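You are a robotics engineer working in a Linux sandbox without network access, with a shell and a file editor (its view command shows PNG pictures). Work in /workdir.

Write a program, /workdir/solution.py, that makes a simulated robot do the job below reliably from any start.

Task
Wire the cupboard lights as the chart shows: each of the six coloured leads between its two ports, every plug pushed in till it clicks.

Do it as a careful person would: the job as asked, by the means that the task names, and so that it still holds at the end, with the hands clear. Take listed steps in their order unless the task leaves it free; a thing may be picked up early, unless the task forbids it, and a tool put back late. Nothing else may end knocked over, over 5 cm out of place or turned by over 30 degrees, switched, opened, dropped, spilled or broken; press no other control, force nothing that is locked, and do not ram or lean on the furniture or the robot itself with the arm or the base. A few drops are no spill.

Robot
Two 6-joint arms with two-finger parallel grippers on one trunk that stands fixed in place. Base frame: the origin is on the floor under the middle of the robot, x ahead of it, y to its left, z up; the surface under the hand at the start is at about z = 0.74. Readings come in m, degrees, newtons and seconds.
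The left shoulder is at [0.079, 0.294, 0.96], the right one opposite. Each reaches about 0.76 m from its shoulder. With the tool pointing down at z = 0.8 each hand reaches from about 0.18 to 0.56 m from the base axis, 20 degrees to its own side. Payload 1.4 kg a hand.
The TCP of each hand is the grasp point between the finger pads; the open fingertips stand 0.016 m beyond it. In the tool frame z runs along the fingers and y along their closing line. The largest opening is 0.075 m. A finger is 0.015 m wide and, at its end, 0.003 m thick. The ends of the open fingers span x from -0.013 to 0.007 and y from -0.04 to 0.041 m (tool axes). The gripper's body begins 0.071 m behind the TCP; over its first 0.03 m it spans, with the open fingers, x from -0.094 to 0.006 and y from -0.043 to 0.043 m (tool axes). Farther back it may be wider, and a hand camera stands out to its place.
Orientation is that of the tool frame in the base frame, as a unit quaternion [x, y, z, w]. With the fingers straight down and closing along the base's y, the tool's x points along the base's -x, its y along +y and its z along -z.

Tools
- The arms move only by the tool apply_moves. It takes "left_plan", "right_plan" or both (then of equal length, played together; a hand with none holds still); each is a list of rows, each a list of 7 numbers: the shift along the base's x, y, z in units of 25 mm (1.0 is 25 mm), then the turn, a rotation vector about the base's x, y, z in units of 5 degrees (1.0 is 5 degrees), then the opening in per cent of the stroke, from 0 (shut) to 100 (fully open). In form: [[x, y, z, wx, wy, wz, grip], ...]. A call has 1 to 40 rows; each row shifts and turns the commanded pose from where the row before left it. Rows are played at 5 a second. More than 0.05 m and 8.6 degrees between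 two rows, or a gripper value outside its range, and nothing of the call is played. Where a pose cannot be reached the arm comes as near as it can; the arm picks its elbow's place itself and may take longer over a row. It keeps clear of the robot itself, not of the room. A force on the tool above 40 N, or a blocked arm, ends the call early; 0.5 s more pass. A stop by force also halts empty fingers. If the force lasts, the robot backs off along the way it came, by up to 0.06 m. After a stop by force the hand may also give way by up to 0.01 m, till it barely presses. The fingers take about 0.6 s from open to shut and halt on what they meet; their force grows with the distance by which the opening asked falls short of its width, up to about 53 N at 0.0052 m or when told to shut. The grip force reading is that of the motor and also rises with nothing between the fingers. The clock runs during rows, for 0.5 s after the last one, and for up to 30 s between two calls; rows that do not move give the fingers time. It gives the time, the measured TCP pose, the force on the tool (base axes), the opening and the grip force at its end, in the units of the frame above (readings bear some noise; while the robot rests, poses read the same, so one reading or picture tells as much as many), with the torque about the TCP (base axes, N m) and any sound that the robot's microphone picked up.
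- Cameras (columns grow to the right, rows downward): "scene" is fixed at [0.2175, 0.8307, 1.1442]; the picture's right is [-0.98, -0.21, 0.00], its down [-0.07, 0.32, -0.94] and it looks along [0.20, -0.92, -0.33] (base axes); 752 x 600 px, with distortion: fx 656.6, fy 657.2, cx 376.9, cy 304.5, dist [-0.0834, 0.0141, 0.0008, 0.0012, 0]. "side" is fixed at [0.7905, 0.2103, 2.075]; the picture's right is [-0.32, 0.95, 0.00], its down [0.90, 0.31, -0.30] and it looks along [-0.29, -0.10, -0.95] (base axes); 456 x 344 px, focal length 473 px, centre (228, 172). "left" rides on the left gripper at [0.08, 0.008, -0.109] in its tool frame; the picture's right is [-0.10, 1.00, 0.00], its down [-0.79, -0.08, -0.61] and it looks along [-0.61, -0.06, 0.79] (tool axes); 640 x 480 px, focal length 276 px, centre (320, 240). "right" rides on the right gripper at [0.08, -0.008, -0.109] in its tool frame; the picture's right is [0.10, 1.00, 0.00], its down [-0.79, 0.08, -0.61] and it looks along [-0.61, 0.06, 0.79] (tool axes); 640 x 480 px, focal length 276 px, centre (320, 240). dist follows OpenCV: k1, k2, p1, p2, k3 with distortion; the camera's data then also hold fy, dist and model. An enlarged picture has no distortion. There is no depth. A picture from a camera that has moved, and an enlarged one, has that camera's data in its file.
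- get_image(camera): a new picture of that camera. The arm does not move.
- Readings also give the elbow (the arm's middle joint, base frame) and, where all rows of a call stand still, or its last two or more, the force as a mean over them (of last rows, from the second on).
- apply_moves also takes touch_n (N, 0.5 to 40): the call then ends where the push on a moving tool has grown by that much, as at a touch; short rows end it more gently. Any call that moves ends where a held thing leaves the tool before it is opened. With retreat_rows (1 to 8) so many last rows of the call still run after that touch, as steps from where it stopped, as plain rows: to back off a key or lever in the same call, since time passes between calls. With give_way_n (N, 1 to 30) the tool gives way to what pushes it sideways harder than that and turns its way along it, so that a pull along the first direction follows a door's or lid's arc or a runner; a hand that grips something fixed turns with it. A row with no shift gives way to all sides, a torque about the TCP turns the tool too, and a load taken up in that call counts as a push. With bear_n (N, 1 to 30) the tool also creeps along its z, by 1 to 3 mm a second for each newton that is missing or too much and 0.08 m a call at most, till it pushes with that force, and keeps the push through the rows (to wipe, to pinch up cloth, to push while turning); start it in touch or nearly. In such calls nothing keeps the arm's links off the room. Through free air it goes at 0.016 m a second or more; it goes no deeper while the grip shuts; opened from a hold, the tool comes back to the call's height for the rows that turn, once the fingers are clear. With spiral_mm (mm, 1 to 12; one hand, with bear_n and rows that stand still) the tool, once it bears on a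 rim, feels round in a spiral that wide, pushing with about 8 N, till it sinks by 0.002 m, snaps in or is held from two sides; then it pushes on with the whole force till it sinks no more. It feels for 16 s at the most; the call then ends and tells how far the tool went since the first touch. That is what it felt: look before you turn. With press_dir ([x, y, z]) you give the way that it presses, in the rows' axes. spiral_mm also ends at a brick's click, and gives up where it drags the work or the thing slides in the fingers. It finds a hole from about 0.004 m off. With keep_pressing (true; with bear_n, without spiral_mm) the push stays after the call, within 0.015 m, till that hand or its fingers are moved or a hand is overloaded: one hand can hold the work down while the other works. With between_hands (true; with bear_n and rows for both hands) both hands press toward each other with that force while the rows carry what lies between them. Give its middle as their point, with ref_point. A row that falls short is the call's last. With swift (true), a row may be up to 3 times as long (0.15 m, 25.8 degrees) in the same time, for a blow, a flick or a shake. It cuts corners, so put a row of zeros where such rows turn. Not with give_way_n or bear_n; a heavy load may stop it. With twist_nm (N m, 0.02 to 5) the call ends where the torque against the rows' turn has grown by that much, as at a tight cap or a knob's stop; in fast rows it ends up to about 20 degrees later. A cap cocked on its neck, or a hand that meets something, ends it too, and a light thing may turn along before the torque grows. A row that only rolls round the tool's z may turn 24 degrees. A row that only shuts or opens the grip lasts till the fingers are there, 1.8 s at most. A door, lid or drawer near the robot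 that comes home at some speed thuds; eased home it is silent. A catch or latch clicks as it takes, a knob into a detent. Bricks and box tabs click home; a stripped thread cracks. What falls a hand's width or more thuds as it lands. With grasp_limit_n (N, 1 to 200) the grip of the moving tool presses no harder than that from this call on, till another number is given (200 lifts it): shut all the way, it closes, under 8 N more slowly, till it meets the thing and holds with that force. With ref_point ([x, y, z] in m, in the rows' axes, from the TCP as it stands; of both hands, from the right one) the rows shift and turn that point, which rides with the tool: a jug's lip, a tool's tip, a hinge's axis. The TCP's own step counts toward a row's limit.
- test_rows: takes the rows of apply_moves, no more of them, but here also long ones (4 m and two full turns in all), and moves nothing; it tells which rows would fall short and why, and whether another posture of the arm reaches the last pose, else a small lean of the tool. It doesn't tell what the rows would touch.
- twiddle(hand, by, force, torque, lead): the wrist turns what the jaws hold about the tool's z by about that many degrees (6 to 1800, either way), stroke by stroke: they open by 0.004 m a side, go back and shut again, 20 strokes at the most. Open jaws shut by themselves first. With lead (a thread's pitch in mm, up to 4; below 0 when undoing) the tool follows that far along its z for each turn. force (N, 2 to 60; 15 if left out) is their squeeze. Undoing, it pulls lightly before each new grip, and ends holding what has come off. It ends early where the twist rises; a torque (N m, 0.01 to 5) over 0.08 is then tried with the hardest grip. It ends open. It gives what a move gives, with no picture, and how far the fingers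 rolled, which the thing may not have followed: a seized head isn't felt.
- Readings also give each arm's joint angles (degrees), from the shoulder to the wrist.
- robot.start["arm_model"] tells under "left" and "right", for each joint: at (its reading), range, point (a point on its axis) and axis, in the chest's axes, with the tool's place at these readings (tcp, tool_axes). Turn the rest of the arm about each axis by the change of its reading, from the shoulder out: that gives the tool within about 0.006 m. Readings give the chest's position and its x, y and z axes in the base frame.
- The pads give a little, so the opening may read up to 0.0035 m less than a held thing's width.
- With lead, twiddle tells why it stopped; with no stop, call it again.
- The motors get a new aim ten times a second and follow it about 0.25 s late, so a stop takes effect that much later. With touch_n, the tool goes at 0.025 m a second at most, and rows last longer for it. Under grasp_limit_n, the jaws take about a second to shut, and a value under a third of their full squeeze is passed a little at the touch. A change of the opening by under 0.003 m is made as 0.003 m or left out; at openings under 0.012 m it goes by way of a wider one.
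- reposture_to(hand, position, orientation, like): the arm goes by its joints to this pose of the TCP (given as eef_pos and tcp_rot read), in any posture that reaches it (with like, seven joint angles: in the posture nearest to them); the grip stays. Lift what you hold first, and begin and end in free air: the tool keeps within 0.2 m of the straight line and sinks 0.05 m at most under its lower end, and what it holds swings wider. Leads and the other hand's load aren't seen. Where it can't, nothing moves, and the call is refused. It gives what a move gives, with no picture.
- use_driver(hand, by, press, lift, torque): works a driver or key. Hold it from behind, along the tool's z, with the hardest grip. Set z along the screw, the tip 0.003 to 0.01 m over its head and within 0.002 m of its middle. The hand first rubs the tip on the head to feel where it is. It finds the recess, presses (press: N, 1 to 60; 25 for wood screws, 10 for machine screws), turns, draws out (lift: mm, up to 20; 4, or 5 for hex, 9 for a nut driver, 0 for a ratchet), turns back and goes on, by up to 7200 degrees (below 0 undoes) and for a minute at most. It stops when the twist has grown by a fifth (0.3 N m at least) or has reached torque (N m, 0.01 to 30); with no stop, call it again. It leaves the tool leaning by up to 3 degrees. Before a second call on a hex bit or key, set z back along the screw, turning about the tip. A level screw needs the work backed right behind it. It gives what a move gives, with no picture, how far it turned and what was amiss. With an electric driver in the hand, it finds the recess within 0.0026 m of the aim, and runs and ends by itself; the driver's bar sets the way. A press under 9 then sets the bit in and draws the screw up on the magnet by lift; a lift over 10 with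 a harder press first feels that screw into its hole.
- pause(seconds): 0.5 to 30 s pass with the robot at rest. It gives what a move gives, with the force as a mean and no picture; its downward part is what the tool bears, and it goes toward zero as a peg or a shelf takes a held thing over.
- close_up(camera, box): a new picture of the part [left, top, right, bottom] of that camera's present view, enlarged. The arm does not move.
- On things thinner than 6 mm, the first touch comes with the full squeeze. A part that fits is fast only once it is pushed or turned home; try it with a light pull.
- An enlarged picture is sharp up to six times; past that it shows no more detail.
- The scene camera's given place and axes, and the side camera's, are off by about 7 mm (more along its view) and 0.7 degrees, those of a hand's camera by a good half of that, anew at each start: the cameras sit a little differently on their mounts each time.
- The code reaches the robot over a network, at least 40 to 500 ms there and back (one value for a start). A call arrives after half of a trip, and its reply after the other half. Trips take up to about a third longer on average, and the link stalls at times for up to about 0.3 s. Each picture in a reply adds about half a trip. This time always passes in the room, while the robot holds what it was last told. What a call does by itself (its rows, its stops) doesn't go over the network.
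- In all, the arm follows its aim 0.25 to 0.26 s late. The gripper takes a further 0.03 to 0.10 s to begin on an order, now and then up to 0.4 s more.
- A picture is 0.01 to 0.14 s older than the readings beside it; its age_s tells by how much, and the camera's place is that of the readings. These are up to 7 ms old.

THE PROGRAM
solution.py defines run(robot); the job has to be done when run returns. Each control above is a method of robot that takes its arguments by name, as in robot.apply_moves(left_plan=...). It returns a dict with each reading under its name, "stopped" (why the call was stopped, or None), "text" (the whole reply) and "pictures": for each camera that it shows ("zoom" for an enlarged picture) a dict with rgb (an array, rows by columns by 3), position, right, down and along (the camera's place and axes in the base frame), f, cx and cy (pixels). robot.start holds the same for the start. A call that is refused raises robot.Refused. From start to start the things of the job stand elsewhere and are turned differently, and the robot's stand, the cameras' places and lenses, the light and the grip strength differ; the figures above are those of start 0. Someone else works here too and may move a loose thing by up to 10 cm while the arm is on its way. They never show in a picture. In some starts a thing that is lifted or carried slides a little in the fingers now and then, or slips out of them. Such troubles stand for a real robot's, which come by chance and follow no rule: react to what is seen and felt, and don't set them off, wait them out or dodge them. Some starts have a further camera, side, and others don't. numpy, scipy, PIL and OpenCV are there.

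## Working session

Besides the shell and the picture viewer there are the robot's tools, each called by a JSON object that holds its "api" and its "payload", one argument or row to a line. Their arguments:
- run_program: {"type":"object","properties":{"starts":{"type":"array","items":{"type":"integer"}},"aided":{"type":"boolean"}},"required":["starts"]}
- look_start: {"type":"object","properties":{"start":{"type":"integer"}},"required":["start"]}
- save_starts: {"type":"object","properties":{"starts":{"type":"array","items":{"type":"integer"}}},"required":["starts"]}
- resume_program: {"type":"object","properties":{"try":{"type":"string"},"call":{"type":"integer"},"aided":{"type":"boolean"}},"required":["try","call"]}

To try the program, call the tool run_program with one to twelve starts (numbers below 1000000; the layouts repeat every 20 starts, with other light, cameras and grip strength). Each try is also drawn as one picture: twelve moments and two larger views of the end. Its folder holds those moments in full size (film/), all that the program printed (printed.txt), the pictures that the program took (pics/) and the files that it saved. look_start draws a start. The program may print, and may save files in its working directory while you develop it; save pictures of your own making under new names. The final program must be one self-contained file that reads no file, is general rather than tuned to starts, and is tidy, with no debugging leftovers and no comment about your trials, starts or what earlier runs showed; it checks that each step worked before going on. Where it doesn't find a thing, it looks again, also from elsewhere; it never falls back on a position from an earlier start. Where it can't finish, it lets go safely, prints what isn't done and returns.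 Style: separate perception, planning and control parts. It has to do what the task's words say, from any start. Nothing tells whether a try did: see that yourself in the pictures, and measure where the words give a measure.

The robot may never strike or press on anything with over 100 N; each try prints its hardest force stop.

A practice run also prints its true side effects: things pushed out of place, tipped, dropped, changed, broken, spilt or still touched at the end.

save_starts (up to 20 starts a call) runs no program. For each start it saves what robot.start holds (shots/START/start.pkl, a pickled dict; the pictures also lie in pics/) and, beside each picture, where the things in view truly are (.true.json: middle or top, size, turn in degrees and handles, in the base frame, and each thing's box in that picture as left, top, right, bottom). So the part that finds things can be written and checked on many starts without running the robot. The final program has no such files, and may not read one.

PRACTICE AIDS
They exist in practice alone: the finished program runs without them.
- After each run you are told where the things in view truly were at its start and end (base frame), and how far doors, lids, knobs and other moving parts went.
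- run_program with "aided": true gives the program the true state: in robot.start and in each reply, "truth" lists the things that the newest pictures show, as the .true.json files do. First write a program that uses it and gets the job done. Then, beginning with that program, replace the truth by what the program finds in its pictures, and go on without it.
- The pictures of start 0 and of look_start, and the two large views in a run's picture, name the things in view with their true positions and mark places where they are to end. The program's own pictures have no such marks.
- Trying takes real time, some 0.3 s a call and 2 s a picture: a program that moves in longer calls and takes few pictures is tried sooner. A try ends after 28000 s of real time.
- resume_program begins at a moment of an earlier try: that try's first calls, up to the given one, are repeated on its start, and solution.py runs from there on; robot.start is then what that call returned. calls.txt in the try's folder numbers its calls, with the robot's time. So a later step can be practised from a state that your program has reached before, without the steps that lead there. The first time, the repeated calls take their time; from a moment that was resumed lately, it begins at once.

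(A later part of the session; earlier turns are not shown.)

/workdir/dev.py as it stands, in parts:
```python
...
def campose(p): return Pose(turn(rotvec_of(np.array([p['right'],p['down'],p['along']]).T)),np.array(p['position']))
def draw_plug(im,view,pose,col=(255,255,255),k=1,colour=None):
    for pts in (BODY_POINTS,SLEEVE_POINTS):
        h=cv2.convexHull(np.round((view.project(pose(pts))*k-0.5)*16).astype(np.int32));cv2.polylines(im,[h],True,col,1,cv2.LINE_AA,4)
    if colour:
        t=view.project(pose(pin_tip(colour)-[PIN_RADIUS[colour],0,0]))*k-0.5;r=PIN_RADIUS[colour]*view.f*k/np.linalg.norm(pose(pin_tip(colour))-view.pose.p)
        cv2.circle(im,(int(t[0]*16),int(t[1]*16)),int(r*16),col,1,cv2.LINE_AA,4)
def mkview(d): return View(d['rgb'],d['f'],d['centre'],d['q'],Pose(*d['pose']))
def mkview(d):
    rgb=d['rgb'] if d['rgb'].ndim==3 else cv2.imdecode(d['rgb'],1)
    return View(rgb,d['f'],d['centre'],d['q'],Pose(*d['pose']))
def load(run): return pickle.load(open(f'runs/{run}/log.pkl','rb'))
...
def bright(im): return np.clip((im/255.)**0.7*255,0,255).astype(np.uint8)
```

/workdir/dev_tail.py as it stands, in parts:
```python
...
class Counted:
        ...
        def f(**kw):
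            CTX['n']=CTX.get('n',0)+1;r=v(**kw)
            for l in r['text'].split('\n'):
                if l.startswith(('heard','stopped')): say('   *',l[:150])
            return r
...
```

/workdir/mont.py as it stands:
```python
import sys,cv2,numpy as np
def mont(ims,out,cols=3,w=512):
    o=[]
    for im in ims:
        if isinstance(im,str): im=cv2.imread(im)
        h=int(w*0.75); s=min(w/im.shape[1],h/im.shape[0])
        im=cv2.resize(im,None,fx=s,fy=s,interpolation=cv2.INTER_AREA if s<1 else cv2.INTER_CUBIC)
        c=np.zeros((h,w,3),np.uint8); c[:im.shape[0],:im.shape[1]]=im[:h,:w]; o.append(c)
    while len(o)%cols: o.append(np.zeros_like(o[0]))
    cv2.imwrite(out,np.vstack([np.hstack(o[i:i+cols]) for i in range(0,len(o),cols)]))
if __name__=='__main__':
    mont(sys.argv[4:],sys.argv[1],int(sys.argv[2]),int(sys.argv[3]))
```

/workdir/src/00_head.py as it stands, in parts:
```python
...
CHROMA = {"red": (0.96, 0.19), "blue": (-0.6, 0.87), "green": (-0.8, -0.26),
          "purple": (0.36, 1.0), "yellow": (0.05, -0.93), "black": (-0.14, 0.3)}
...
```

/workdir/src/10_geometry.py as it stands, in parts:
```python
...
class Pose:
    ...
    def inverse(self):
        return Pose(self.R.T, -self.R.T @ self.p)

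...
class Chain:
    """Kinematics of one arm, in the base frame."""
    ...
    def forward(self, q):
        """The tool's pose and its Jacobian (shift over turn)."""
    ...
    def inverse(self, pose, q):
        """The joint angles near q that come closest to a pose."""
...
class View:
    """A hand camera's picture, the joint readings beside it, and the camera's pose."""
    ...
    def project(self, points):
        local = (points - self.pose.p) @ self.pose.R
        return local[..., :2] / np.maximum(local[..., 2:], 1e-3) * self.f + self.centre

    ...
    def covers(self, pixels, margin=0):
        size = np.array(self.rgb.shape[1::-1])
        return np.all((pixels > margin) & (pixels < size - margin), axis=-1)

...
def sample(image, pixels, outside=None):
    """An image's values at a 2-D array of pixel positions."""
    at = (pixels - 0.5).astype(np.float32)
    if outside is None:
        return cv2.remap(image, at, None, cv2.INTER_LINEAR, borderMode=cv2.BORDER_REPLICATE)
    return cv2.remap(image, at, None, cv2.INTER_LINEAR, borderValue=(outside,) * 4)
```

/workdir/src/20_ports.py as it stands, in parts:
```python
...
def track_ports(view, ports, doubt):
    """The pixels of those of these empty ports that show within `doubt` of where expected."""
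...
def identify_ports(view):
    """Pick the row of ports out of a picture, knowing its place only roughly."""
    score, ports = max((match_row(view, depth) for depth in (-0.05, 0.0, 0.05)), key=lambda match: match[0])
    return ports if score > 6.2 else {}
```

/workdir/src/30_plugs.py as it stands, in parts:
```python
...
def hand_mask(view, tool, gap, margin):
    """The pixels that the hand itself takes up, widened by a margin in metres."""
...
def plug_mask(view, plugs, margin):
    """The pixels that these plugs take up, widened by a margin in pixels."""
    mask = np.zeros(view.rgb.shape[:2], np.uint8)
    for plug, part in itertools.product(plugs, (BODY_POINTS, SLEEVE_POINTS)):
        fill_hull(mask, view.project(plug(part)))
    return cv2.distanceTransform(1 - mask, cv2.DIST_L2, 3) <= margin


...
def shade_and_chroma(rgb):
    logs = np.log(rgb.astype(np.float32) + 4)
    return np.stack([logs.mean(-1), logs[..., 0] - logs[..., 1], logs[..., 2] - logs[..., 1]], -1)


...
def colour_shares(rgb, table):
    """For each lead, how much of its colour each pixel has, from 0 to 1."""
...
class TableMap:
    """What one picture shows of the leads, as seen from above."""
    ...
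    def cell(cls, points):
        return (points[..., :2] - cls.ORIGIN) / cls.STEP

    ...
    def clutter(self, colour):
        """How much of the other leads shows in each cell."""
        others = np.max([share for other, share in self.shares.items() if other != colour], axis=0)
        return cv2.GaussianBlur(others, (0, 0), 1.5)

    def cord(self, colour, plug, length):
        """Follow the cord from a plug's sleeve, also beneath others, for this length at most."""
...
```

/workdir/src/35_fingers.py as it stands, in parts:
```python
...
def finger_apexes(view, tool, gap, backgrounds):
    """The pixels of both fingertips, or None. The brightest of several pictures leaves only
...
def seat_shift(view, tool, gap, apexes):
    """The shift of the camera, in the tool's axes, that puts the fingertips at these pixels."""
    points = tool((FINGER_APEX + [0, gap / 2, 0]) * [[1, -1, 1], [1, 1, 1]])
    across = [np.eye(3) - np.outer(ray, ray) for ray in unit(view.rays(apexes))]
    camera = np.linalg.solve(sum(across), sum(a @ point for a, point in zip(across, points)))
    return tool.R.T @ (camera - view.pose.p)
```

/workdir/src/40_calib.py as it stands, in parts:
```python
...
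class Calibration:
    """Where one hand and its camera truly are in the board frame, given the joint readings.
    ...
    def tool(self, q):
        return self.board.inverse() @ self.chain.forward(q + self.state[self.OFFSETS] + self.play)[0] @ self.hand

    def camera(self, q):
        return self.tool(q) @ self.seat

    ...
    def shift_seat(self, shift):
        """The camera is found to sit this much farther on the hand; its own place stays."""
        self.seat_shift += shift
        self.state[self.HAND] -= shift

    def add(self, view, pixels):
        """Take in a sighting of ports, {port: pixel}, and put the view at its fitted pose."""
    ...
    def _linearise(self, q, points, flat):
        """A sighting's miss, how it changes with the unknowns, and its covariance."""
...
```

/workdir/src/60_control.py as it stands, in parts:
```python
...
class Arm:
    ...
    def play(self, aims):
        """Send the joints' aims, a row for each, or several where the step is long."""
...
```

```bash
cd /workdir && cat > t_clut.py <<'E'
from dev import *
ims=[]
for arg in sys.argv[1:]:
  run,ns=arg.split(':');L=load(run)
  for e in L:
    if e['tag']!='fit' or e['stage']!='top' or e['n'] not in map(int,ns.split(',')): continue
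    v=mkview(e['v']);tool=Pose(*e['tool']);plug=Pose(*e['plug'])
    hid=hand_mask(v,tool,e['gap'],0.003)
    T=TableMap(v,hid,e['table']);p=plug.p
    x,y=np.meshgrid(np.arange(p[0]+.04,p[0]-.04,-.00033),np.arange(p[1]+.04,p[1]-.04,-.00033),indexing='ij');P=np.stack([x,y,0*x+.005],-1)
    im=bright(sample(v.rgb,v.project(P),outside=0)[...,::-1])
    cl=sample(np.maximum(T.clutter(e['colour']),np.float32(.3)*~T.seen),T.cell(P)[...,::-1]+.5);bl=sample(T.shares['black'],T.cell(P)[...,::-1]+.5)
    ims.append(np.vstack([im,(np.dstack([bl,cl,cl])*255).astype(np.uint8)])[:480,:240])
while len(ims)%5: ims.append(0*ims[0])
cv2.imwrite('v/m.png',np.vstack([np.hstack(ims[i:i+5]) for i in range(0,len(ims),5)]))
E
grep -n "fit top" runs/013_start6/log.txt | head -8; python t_clut.py 013_start0:49,50,118,119,134,135,162 013_start6:146,147,226
```

```text
27:[50]   fit top [ 0.2 -0.1  0. ] [-0.2  0.1  0.6] support 0.00
56:[81]   fit top [ 0.  -0.1 -0. ] [0.  0.1 2.5] support 0.50
85:[113]   fit top [-0.6 -0.4  0. ] [ 0.2 -0.1 -0.5] support 0.82
86:[114]   fit top [-0.2 -0.4  0. ] [-0.1  0.  -2.5] support 0.50
98:[130]   fit top [ 0.  -0.4  0. ] [-0.2  0.  -1.4] support 0.50
99:[131]   fit top [-0.4 -0.6  0. ] [-0.1  0.  -2.7] support 0.50
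110:[146]   fit top [ 0.  -0.5  0. ] [-0.4  0.2 -6.1] support 0.60
111:[147]   fit top [0.6 0.6 0. ] [-0.2  0.   4. ] support 0.15
```

View /workdir/v/m.png

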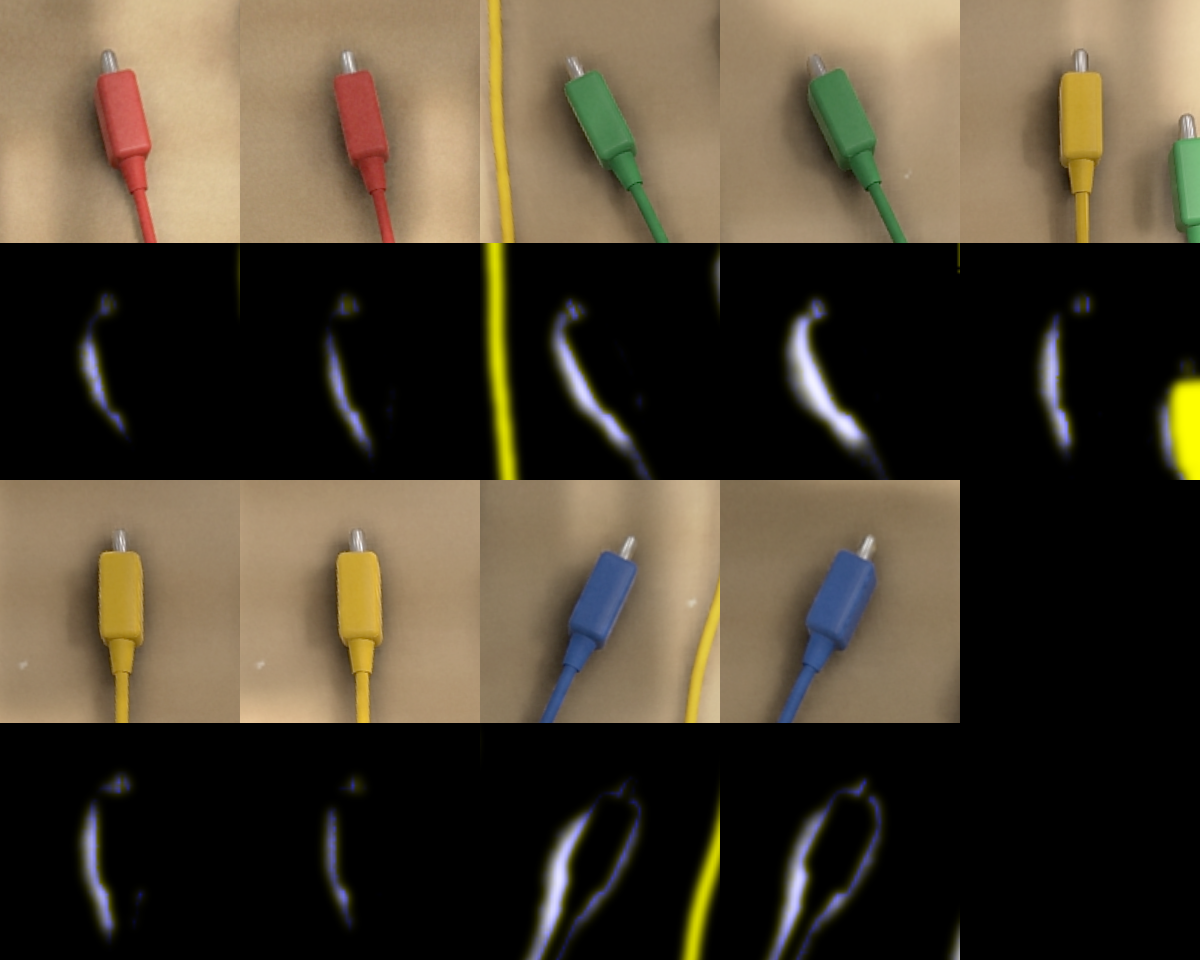

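```bash
cd /workdir && cat > fits.py <<'E'
# fits.py RUN:n,n,... -> v/f.png ; prior red, fit white
from dev import *
ims=[]
for arg in sys.argv[1:]:
  run,ns=arg.split(':');L=load(run);v=None;done=set()
  for e in L:
    if e.get('v') is not None: vv=e['v']
    if e['tag'] not in('fit','lost','miss','home') or e['n'] not in map(int,ns.split(',')) or e['n'] in done: continue
    done.add(e['n']);v=mkview(vv);plug=Pose(*e['plug']);c=v.project(plug.p);s=v.f/np.linalg.norm(plug.p-v.pose.p)*.028;k=150/s
    M=np.array([[k,0,150-k*c[0]],[0,k,150-k*c[1]]]);im=bright(cv2.warpAffine(v.rgb[...,::-1].copy(),M,(300,300),flags=cv2.INTER_CUBIC))
    w=View(None,v.f*k,k*(v.centre-c)+150+(k-1)*-.5,v.q,v.pose)
    if 'prior' in e: draw_plug(im,w,Pose(*e['prior']),(0,0,255))
    draw_plug(im,w,plug,(255,255,255),colour=e['colour'])
    cv2.putText(im,'%s %d %s s%.2f'%(run[-7:],e['n'],e['tag'],e.get('support',0)),(2,14),0,.45,(0,255,255),1);ims.append(im)
while len(ims)%4: ims.append(0*ims[0])
cv2.imwrite('v/f.png',np.vstack([np.hstack(ims[i:i+4]) for i in range(0,len(ims),4)]))
E
for r in 0 3 6; do grep "fit front" runs/013_start$r/log.txt | awk '$NF<0.35{printf "%s ",$1}' | tr -d '[]'; echo; done
```

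```text
80 98 215 482 497 512 546 782 
92 119 150 280 1100 
62 93 239 258 276 653 674 695 987 
```

```bash
cd /workdir && python fits.py 013_start0:80,98,215,482,546,782 013_start3:92,119,280,1100 013_start6:62,93,239,987 013_start5:420,465
```

```text
(no output)
```

View /workdir/v/f.png

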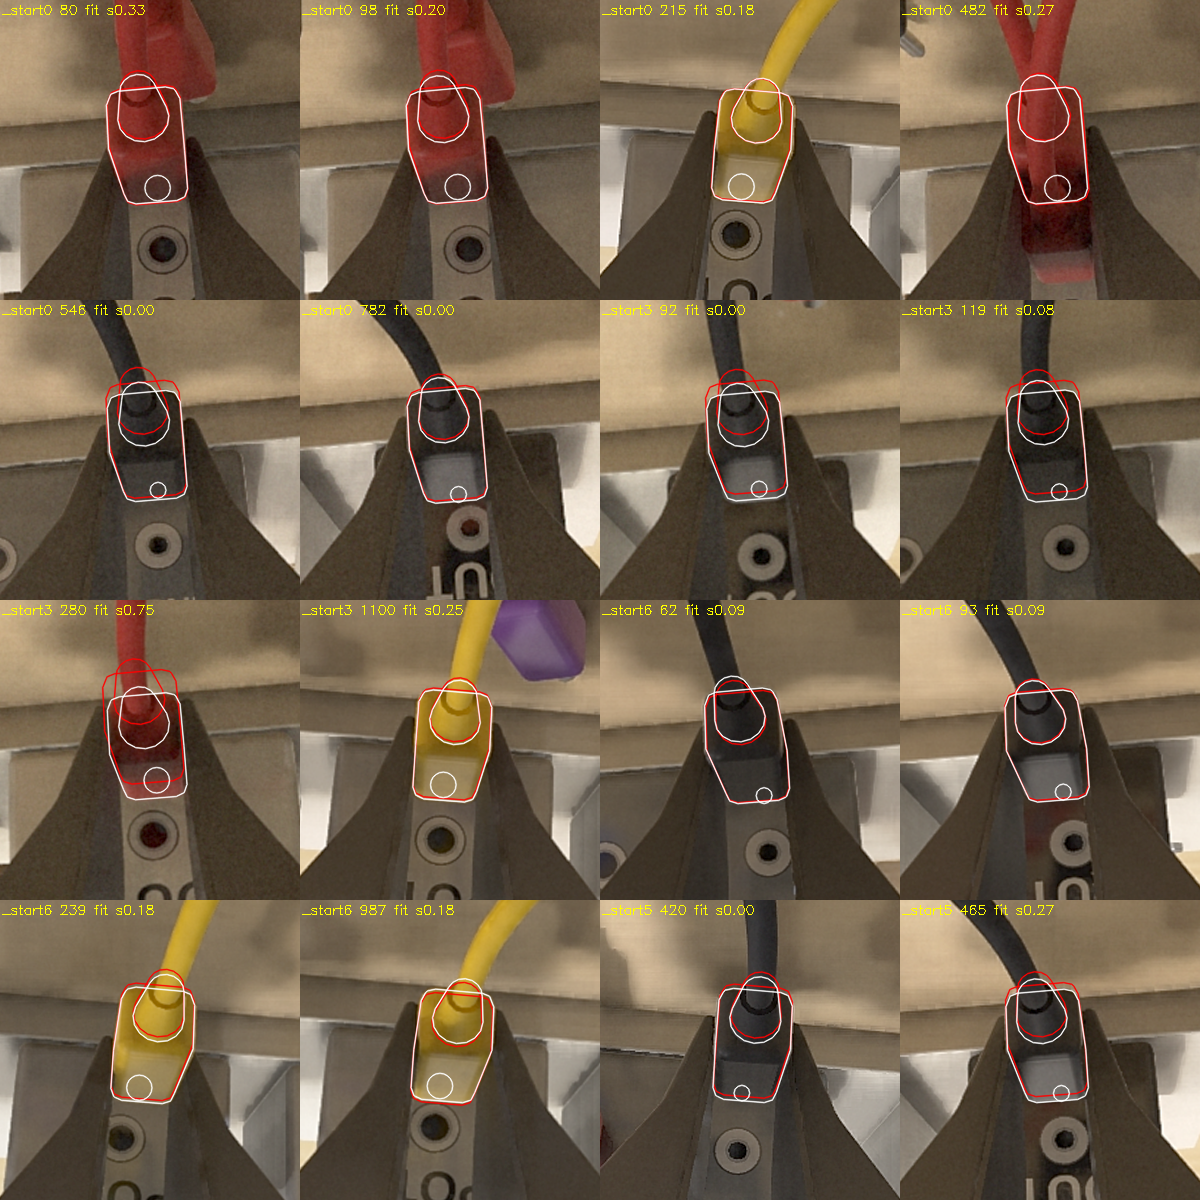

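```bash
cd /workdir && nproc; grep END runs/013*/log.txt; ls runs/013_start0/pics | head -8; ls runs/013_start0/pics | wc -l; cat runs/013_start0/pics/$(ls runs/013_start0/pics | grep json | sed -n 6p) | head -c 600; du -sh runs; df -h /workdir | tail -1; stat -c '%y %n' runs/013*/log.pkl; cat t_cal2.py
```

```text
2
runs/013_start0/log.txt:[1103] END cpu 85 time 1719.2
runs/013_start3/log.txt:[1139] END cpu 95 time 1791.1
runs/013_start5/log.txt:[1201] END cpu 79 time 1864.5
runs/013_start6/log.txt:[1398] END cpu 84 time 2282.2
000_left.json
000_left.png
000_right.json
000_right.png
000_scene.json
000_scene.png
000_side.json
000_side.png
502
{"position": [0.2764, -0.094, 0.8836], "right": [-0.0942, 0.9889, -0.1147], "down": [0.1586, 0.1287, 0.9789], "along": [0.9829, 0.0741, -0.169], "f": 276.2, "cx": 320.0, "cy": 240.0, "age_s": 0.121}1.6G	runs
/dev/vda        252G  3.1G   79G   4% /
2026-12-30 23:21:11.192395058 +0000 runs/013_start0/log.pkl
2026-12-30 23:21:13.812395183 +0000 runs/013_start3/log.pkl
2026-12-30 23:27:39.044413600 +0000 runs/013_start5/log.pkl
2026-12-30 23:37:22.900441511 +0000 runs/013_start6/log.pkl
from t_model import *
for run in('012_start0','012_start5','012_start6'):
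  for side in('left','right'):
    L=load(run);c=[d for d in L if d['tag']=='cal' and d['side']==side][0];ch=Chain(c['start'],side);cal=Calibration(ch,Pose(*c['seat']))
    sh=[d for d in L if d['tag']=='shot' and d['side']==side and len(d['px'])>=2 and d['kind']!='frontzoom']
    fr=[d for d in sh if d['kind']=='front'];use=[d for d in sh if d['kind']=='survey']+[fr[k] for k in eval(sys.argv[1])]
    for d in use: cal.add(View(None,d['v']['f'],d['v']['centre'],d['v']['q'],None),d['px'])
    cal.play[:]=0;out={'front':[],'hover':[]}
    for d in sh:
        if d['kind']=='survey' or len(d['px'])<4: continue
        v=View(None,d['v']['f'],d['v']['centre'],d['v']['q'],cal.camera(d['v']['q']));P=PORTS[list(d['px'])];J=v.pixel_jacobian(P)[:,:3]
        out[d['kind']].append(np.linalg.lstsq(J,(np.array(list(d['px'].values()))-v.project(P)).ravel())[0]*1e3)
    print(run,side,'board',cal.state[12:].round(4),'hand',(cal.state[6:9]*1e3).round(1),{k:(np.mean(a,0).round(1),abs(np.array(a)).max(0).round(1)) for k,a in out.items()})
```

```bash
cd /workdir && cat > t_tilt.py <<'E'
from dev import *
import re,os
from PIL import Image
def sightings(run):
    f=f'/tmp/sight_{run}.pkl'
    if os.path.exists(f): return pickle.load(open(f,'rb'))
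    st=pickle.load(open('shots/%s/start.pkl'%run.split('start')[1],'rb'));out={}
    L=load(run);txt=open(f'runs/{run}/log.txt').read()
    for side in('right','left'):
        ch=Chain(st,side);seat=ch.tool.inverse()@campose(st['pictures'][side]);cal=Calibration(ch,seat);S=[];q=ch.home;bg=[st['pictures'][side]['rgb']]
        calls=[e for e in L if e['tag']=='call' and e['side']==side]
        for fn in sorted(glob.glob(f'runs/{run}/pics/*_{side}.png'))[1:11]:
            p=json.load(open(fn[:-3]+'json'));rgb=np.array(Image.open(fn).convert('RGB'));bg.append(rgb)
            cp=campose(p)@seat.inverse();q=min((e['q'] for e in calls[:14]),key=lambda q:np.linalg.norm(ch.forward(q)[0].p-cp.p));q=ch.inverse(cp,q)
            cal.play[:]=0;v=View(rgb,p['f'],np.array([p['cx'],p['cy']]),q,cal.camera(q))
            px=track_ports(v,range(12),.012) if cal.sightings else {}
            if len(px)<4 and len(cal.sightings)<3: px=identify_ports(v)
            if len(px)>=2: cal.add(v,px);S.append((View(None,v.f,v.centre,q,None),px))
        ap=finger_apexes(v,cal.tool(q),.0749,bg)
        ns=[int(m.group(1)) for m in re.finditer(r'\[(\d+)\]   hold err',txt)];touch=[]
        for n in ns:
            c=[e for e in calls if e['n'] in(n-1,n) and e['gap']>.013 and e['tool'][1][2]<.03]
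            if c: touch.append(c[-1]['q'])
        out[side]=(ch,seat,S,ap,touch)
    pickle.dump(out,open(f,'wb'));return out
if __name__=='__main__':
  D0=Calibration.DOUBT.copy()
  for zd in (0.01,0.003,0.001):
    print('zdoubt',zd);Calibration.DOUBT=D0.copy();Calibration.DOUBT[14]=zd
    for run in ('013_start0','013_start3','013_start5','013_start6'):
      for side,(ch,seat,S,ap,touch) in sightings(run).items():
        cal=Calibration(ch,seat)
        for v,px in S: cal.add(v,px)
        cal.shift_seat(seat_shift(v,cal.tool(v.q),.0749,ap));cal.play[:]=0
        res=np.mean([m@np.linalg.solve(c,m)/len(m) for m,_,c in (cal._linearise(*s) for s in cal.sightings)])
        T=[cal.tool(q) for q in touch];T=[t for t in T if abs(np.degrees(np.arccos(-t.R[2,2]))-35)<3];P=np.array([t([.007,0,.016]) for t in T])*1e3
        P=P[abs(P[:,2]-np.median(P[:,2]))<2.5];k=np.polyfit(P[:,0],P[:,2],1)
        print(run,side,'z %.4f'%cal.state[14],'offs',np.degrees(cal.state[1:4]).round(1),'chi %.2f'%res,'n',len(P),'corner z %.1f sd %.1f'%(P[:,2].mean(),P[:,2].std()),'x %.0f sd %.0f'%(P[:,0].mean(),P[:,0].std()),'slope %.1f deg'%np.degrees(k[0]),'hand',(cal.state[6:9]*1e3).round(1))
E
python t_tilt.py
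```

```text
zdoubt 0.01
013_start0 right z 0.7265 offs [ 1.1  0.5 -3.4] chi 0.14 n 7 corner z 2.3 sd 0.8 x -131 sd 49 slope -0.4 deg hand [ 3.2 -0.3 -0.3]
013_start0 left z 0.7299 offs [ 0.7  0.7 -3.7] chi 0.15 n 20 corner z 1.2 sd 1.1 x -106 sd 51 slope -0.3 deg hand [ 3.7 -2.3 -2.2]
013_start3 right z 0.7311 offs [ 0.5  0.9 -3.1] chi 0.13 n 31 corner z 1.8 sd 0.7 x -153 sd 37 slope -0.4 deg hand [ 2.1 -0.5 -2.9]
013_start3 left z 0.7336 offs [0.9 0.3 1.7] chi 0.12 n 15 corner z 1.8 sd 0.5 x -96 sd 13 slope -0.3 deg hand [ 0.5  1.1 -3.8]
013_start5 right z 0.7373 offs [ 0.2  0.2 -2.9] chi 0.14 n 46 corner z 1.0 sd 0.9 x -129 sd 36 slope 0.5 deg hand [ 2.  -0.4 -4.3]
013_start5 left z 0.7327 offs [1.  0.1 0.4] chi 0.11 n 4 corner z 1.5 sd 0.7 x -87 sd 32 slope -1.2 deg hand [ 2.4  2.6 -2.5]
013_start6 right z 0.7336 offs [ 0.8  0.3 -1.3] chi 0.16 n 33 corner z 1.9 sd 1.0 x -103 sd 32 slope 0.1 deg hand [ 2.7 -0.4 -3.6]
013_start6 left z 0.7339 offs [ 0.7  0.4 -1.2] chi 0.11 n 9 corner z 0.4 sd 0.3 x -103 sd 28 slope -0.6 deg hand [ 3.2  0.4 -3.4]
zdoubt 0.003
013_start0 right z 0.7340 offs [ 0.6  0.3 -3. ] chi 0.18 n 7 corner z 1.5 sd 0.8 x -130 sd 49 slope 0.1 deg hand [ 1.8  0.6 -3.5]
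013_start0 left z 0.7357 offs [ 0.3  0.5 -3.3] chi 0.17 n 20 corner z 0.6 sd 1.3 x -105 sd 51 slope 0.2 deg hand [ 2.6 -2.8 -4.6]
013_start3 right z 0.7364 offs [ 0.1  0.7 -2.7] chi 0.15 n 31 corner z 1.0 sd 0.8 x -153 sd 37 slope 0.2 deg hand [ 0.8 -0.2 -4.9]
013_start3 left z 0.7368 offs [0.7 0.2 1.8] chi 0.13 n 15 corner z 1.3 sd 0.6 x -96 sd 12 slope -0.4 deg hand [ 0.1  0.9 -5.2]
013_start5 right z 0.7386 offs [ 0.1  0.2 -2.8] chi 0.15 n 45 corner z 0.8 sd 0.9 x -130 sd 36 slope 0.5 deg hand [ 1.6 -0.3 -4.9]
013_start5 left z 0.7362 offs [0.9 0.1 0.6] chi 0.12 n 4 corner z 1.0 sd 0.6 x -87 sd 32 slope -1.1 deg hand [ 2.   2.3 -4.4]
013_start6 right z 0.7369 offs [ 0.5  0.3 -1.1] chi 0.18 n 29 corner z 1.4 sd 0.8 x -106 sd 32 slope -0.1 deg hand [ 1.9 -0.2 -5.2]
013_start6 left z 0.7368 offs [ 0.6  0.3 -1. ] chi 0.12 n 9 corner z 0.1 sd 0.3 x -103 sd 28 slope -0.3 deg hand [ 2.8  0.2 -4.9]
zdoubt 0.001
013_start0 right z 0.7390 offs [ 0.4  0.2 -2.7] chi 0.24 n 7 corner z 0.9 sd 0.9 x -130 sd 49 slope 0.4 deg hand [ 0.8  1.1 -5.6]
013_start0 left z 0.7393 offs [ 0.1  0.4 -3.1] chi 0.20 n 20 corner z 0.2 sd 1.5 x -105 sd 51 slope 0.5 deg hand [ 1.9 -3.1 -6. ]
013_start3 right z 0.7394 offs [-0.1  0.7 -2.5] chi 0.18 n 30 corner z 0.4 sd 0.8 x -155 sd 35 slope 0.3 deg hand [ 0.1 -0.  -6.1]
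013_start3 left z 0.7394 offs [0.5 0.2 1.9] chi 0.15 n 15 corner z 1.0 sd 0.7 x -96 sd 12 slope -0.4 deg hand [-0.2  0.7 -6.2]
013_start5 right z 0.7397 offs [-0.   0.2 -2.8] chi 0.15 n 45 corner z 0.7 sd 1.0 x -130 sd 36 slope 0.6 deg hand [ 1.3 -0.3 -5.4]
013_start5 left z 0.7393 offs [0.7 0.  0.7] chi 0.15 n 4 corner z 0.6 sd 0.6 x -87 sd 32 slope -1.0 deg hand [ 1.5  1.9 -6. ]
013_start6 right z 0.7394 offs [ 0.3  0.2 -0.9] chi 0.19 n 29 corner z 1.2 sd 0.9 x -106 sd 32 slope 0.0 deg hand [ 1.3  0.  -6.4]
013_start6 left z 0.7394 offs [ 0.4  0.2 -0.9] chi 0.14 n 9 corner z -0.2 sd 0.3 x -103 sd 28 slope -0.1 deg hand [ 2.5 -0.1 -6.3]
```

```bash
cd /workdir && cat > t_grey.py <<'E'
from dev import *
for run in ('013_start0','013_start3','013_start5','013_start6'):
  L=load(run);B=[];S=[];nb=ns=0
  for e in L:
    if e['tag']!='fit' or e['stage']!='top' or e['v'] is None: continue
    blk=e['colour']=='black'
    if (blk and nb>5) or (not blk and ns>25): continue
    v=mkview(e['v']);plug=Pose(*e['plug']);rel=shade_and_chroma(v.rgb)-e['table'].astype(np.float32);n=np.float32(CHROMA['black']);n/=np.linalg.norm(n)
    g=cv2.GaussianBlur(rel[...,1:]@n,(0,0),1.2);sh=colour_shares(v.rgb,e['table'])['black'];hid=hand_mask(v,Pose(*e['tool']),e['gap'],.003)
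    if blk:
        T=TableMap(v,hid,e['table']);c=T.cord('black',plug,.1);px=v.project(np.c_[c,np.full(len(c),.005)]).astype(int);px=px[v.covers(px)]
        B+=[(g[y,x],rel[y,x,0],rel[y,x,1],rel[y,x,2]) for x,y in px];nb+=1
    else:
        m=plug_mask(v,[plug],12)&~plug_mask(v,[plug],3)&(sh>.6)&~hid;S+=list(np.c_[g[m],rel[m]]);ns+=1
  B=np.array(B);S=np.array(S)
  print(run,'cord grey',np.percentile(B[:,0],[5,25,50,95]).round(2),'shade',np.percentile(B[:,1],[5,50,95]).round(2),'rg,bg',np.median(B[:,2:],0).round(2),'| shadow grey',np.percentile(S[:,0],[5,50,75,95]).round(2),'shade',np.percentile(S[:,1],[5,50,95]).round(2),np.median(S[:,2:],0).round(2),len(S))
E
python t_grey.py
```

```text
013_start0 cord grey [0.17 0.23 0.26 0.32] shade [-2.04 -1.32 -1.09] rg,bg [-0.1   0.31] | shadow grey [-0.23 -0.06 -0.02  0.03] shade [-2.12 -1.52 -1.15] [ 0.05 -0.04] 9253
013_start3 cord grey [0.21 0.28 0.31 0.34] shade [-1.91 -1.48 -1.15] rg,bg [-0.11  0.31] | shadow grey [-0.14 -0.04 -0.01  0.13] shade [-2.05 -1.49 -1.12] [ 0.04 -0.02] 11605
013_start5 cord grey [-0.23  0.29  0.31  0.34] shade [-1.87 -1.26 -0.86] rg,bg [-0.12  0.3 ] | shadow grey [-0.17 -0.03 -0.    0.05] shade [-1.95 -1.44 -1.1 ] [ 0.03 -0.03] 11215
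013_start6 cord grey [0.26 0.28 0.31 0.34] shade [-1.53 -1.27 -0.95] rg,bg [-0.13  0.31] | shadow grey [-0.21 -0.04 -0.01  0.16] shade [-1.9  -1.48 -1.12] [ 0.04 -0.04] 11928
```

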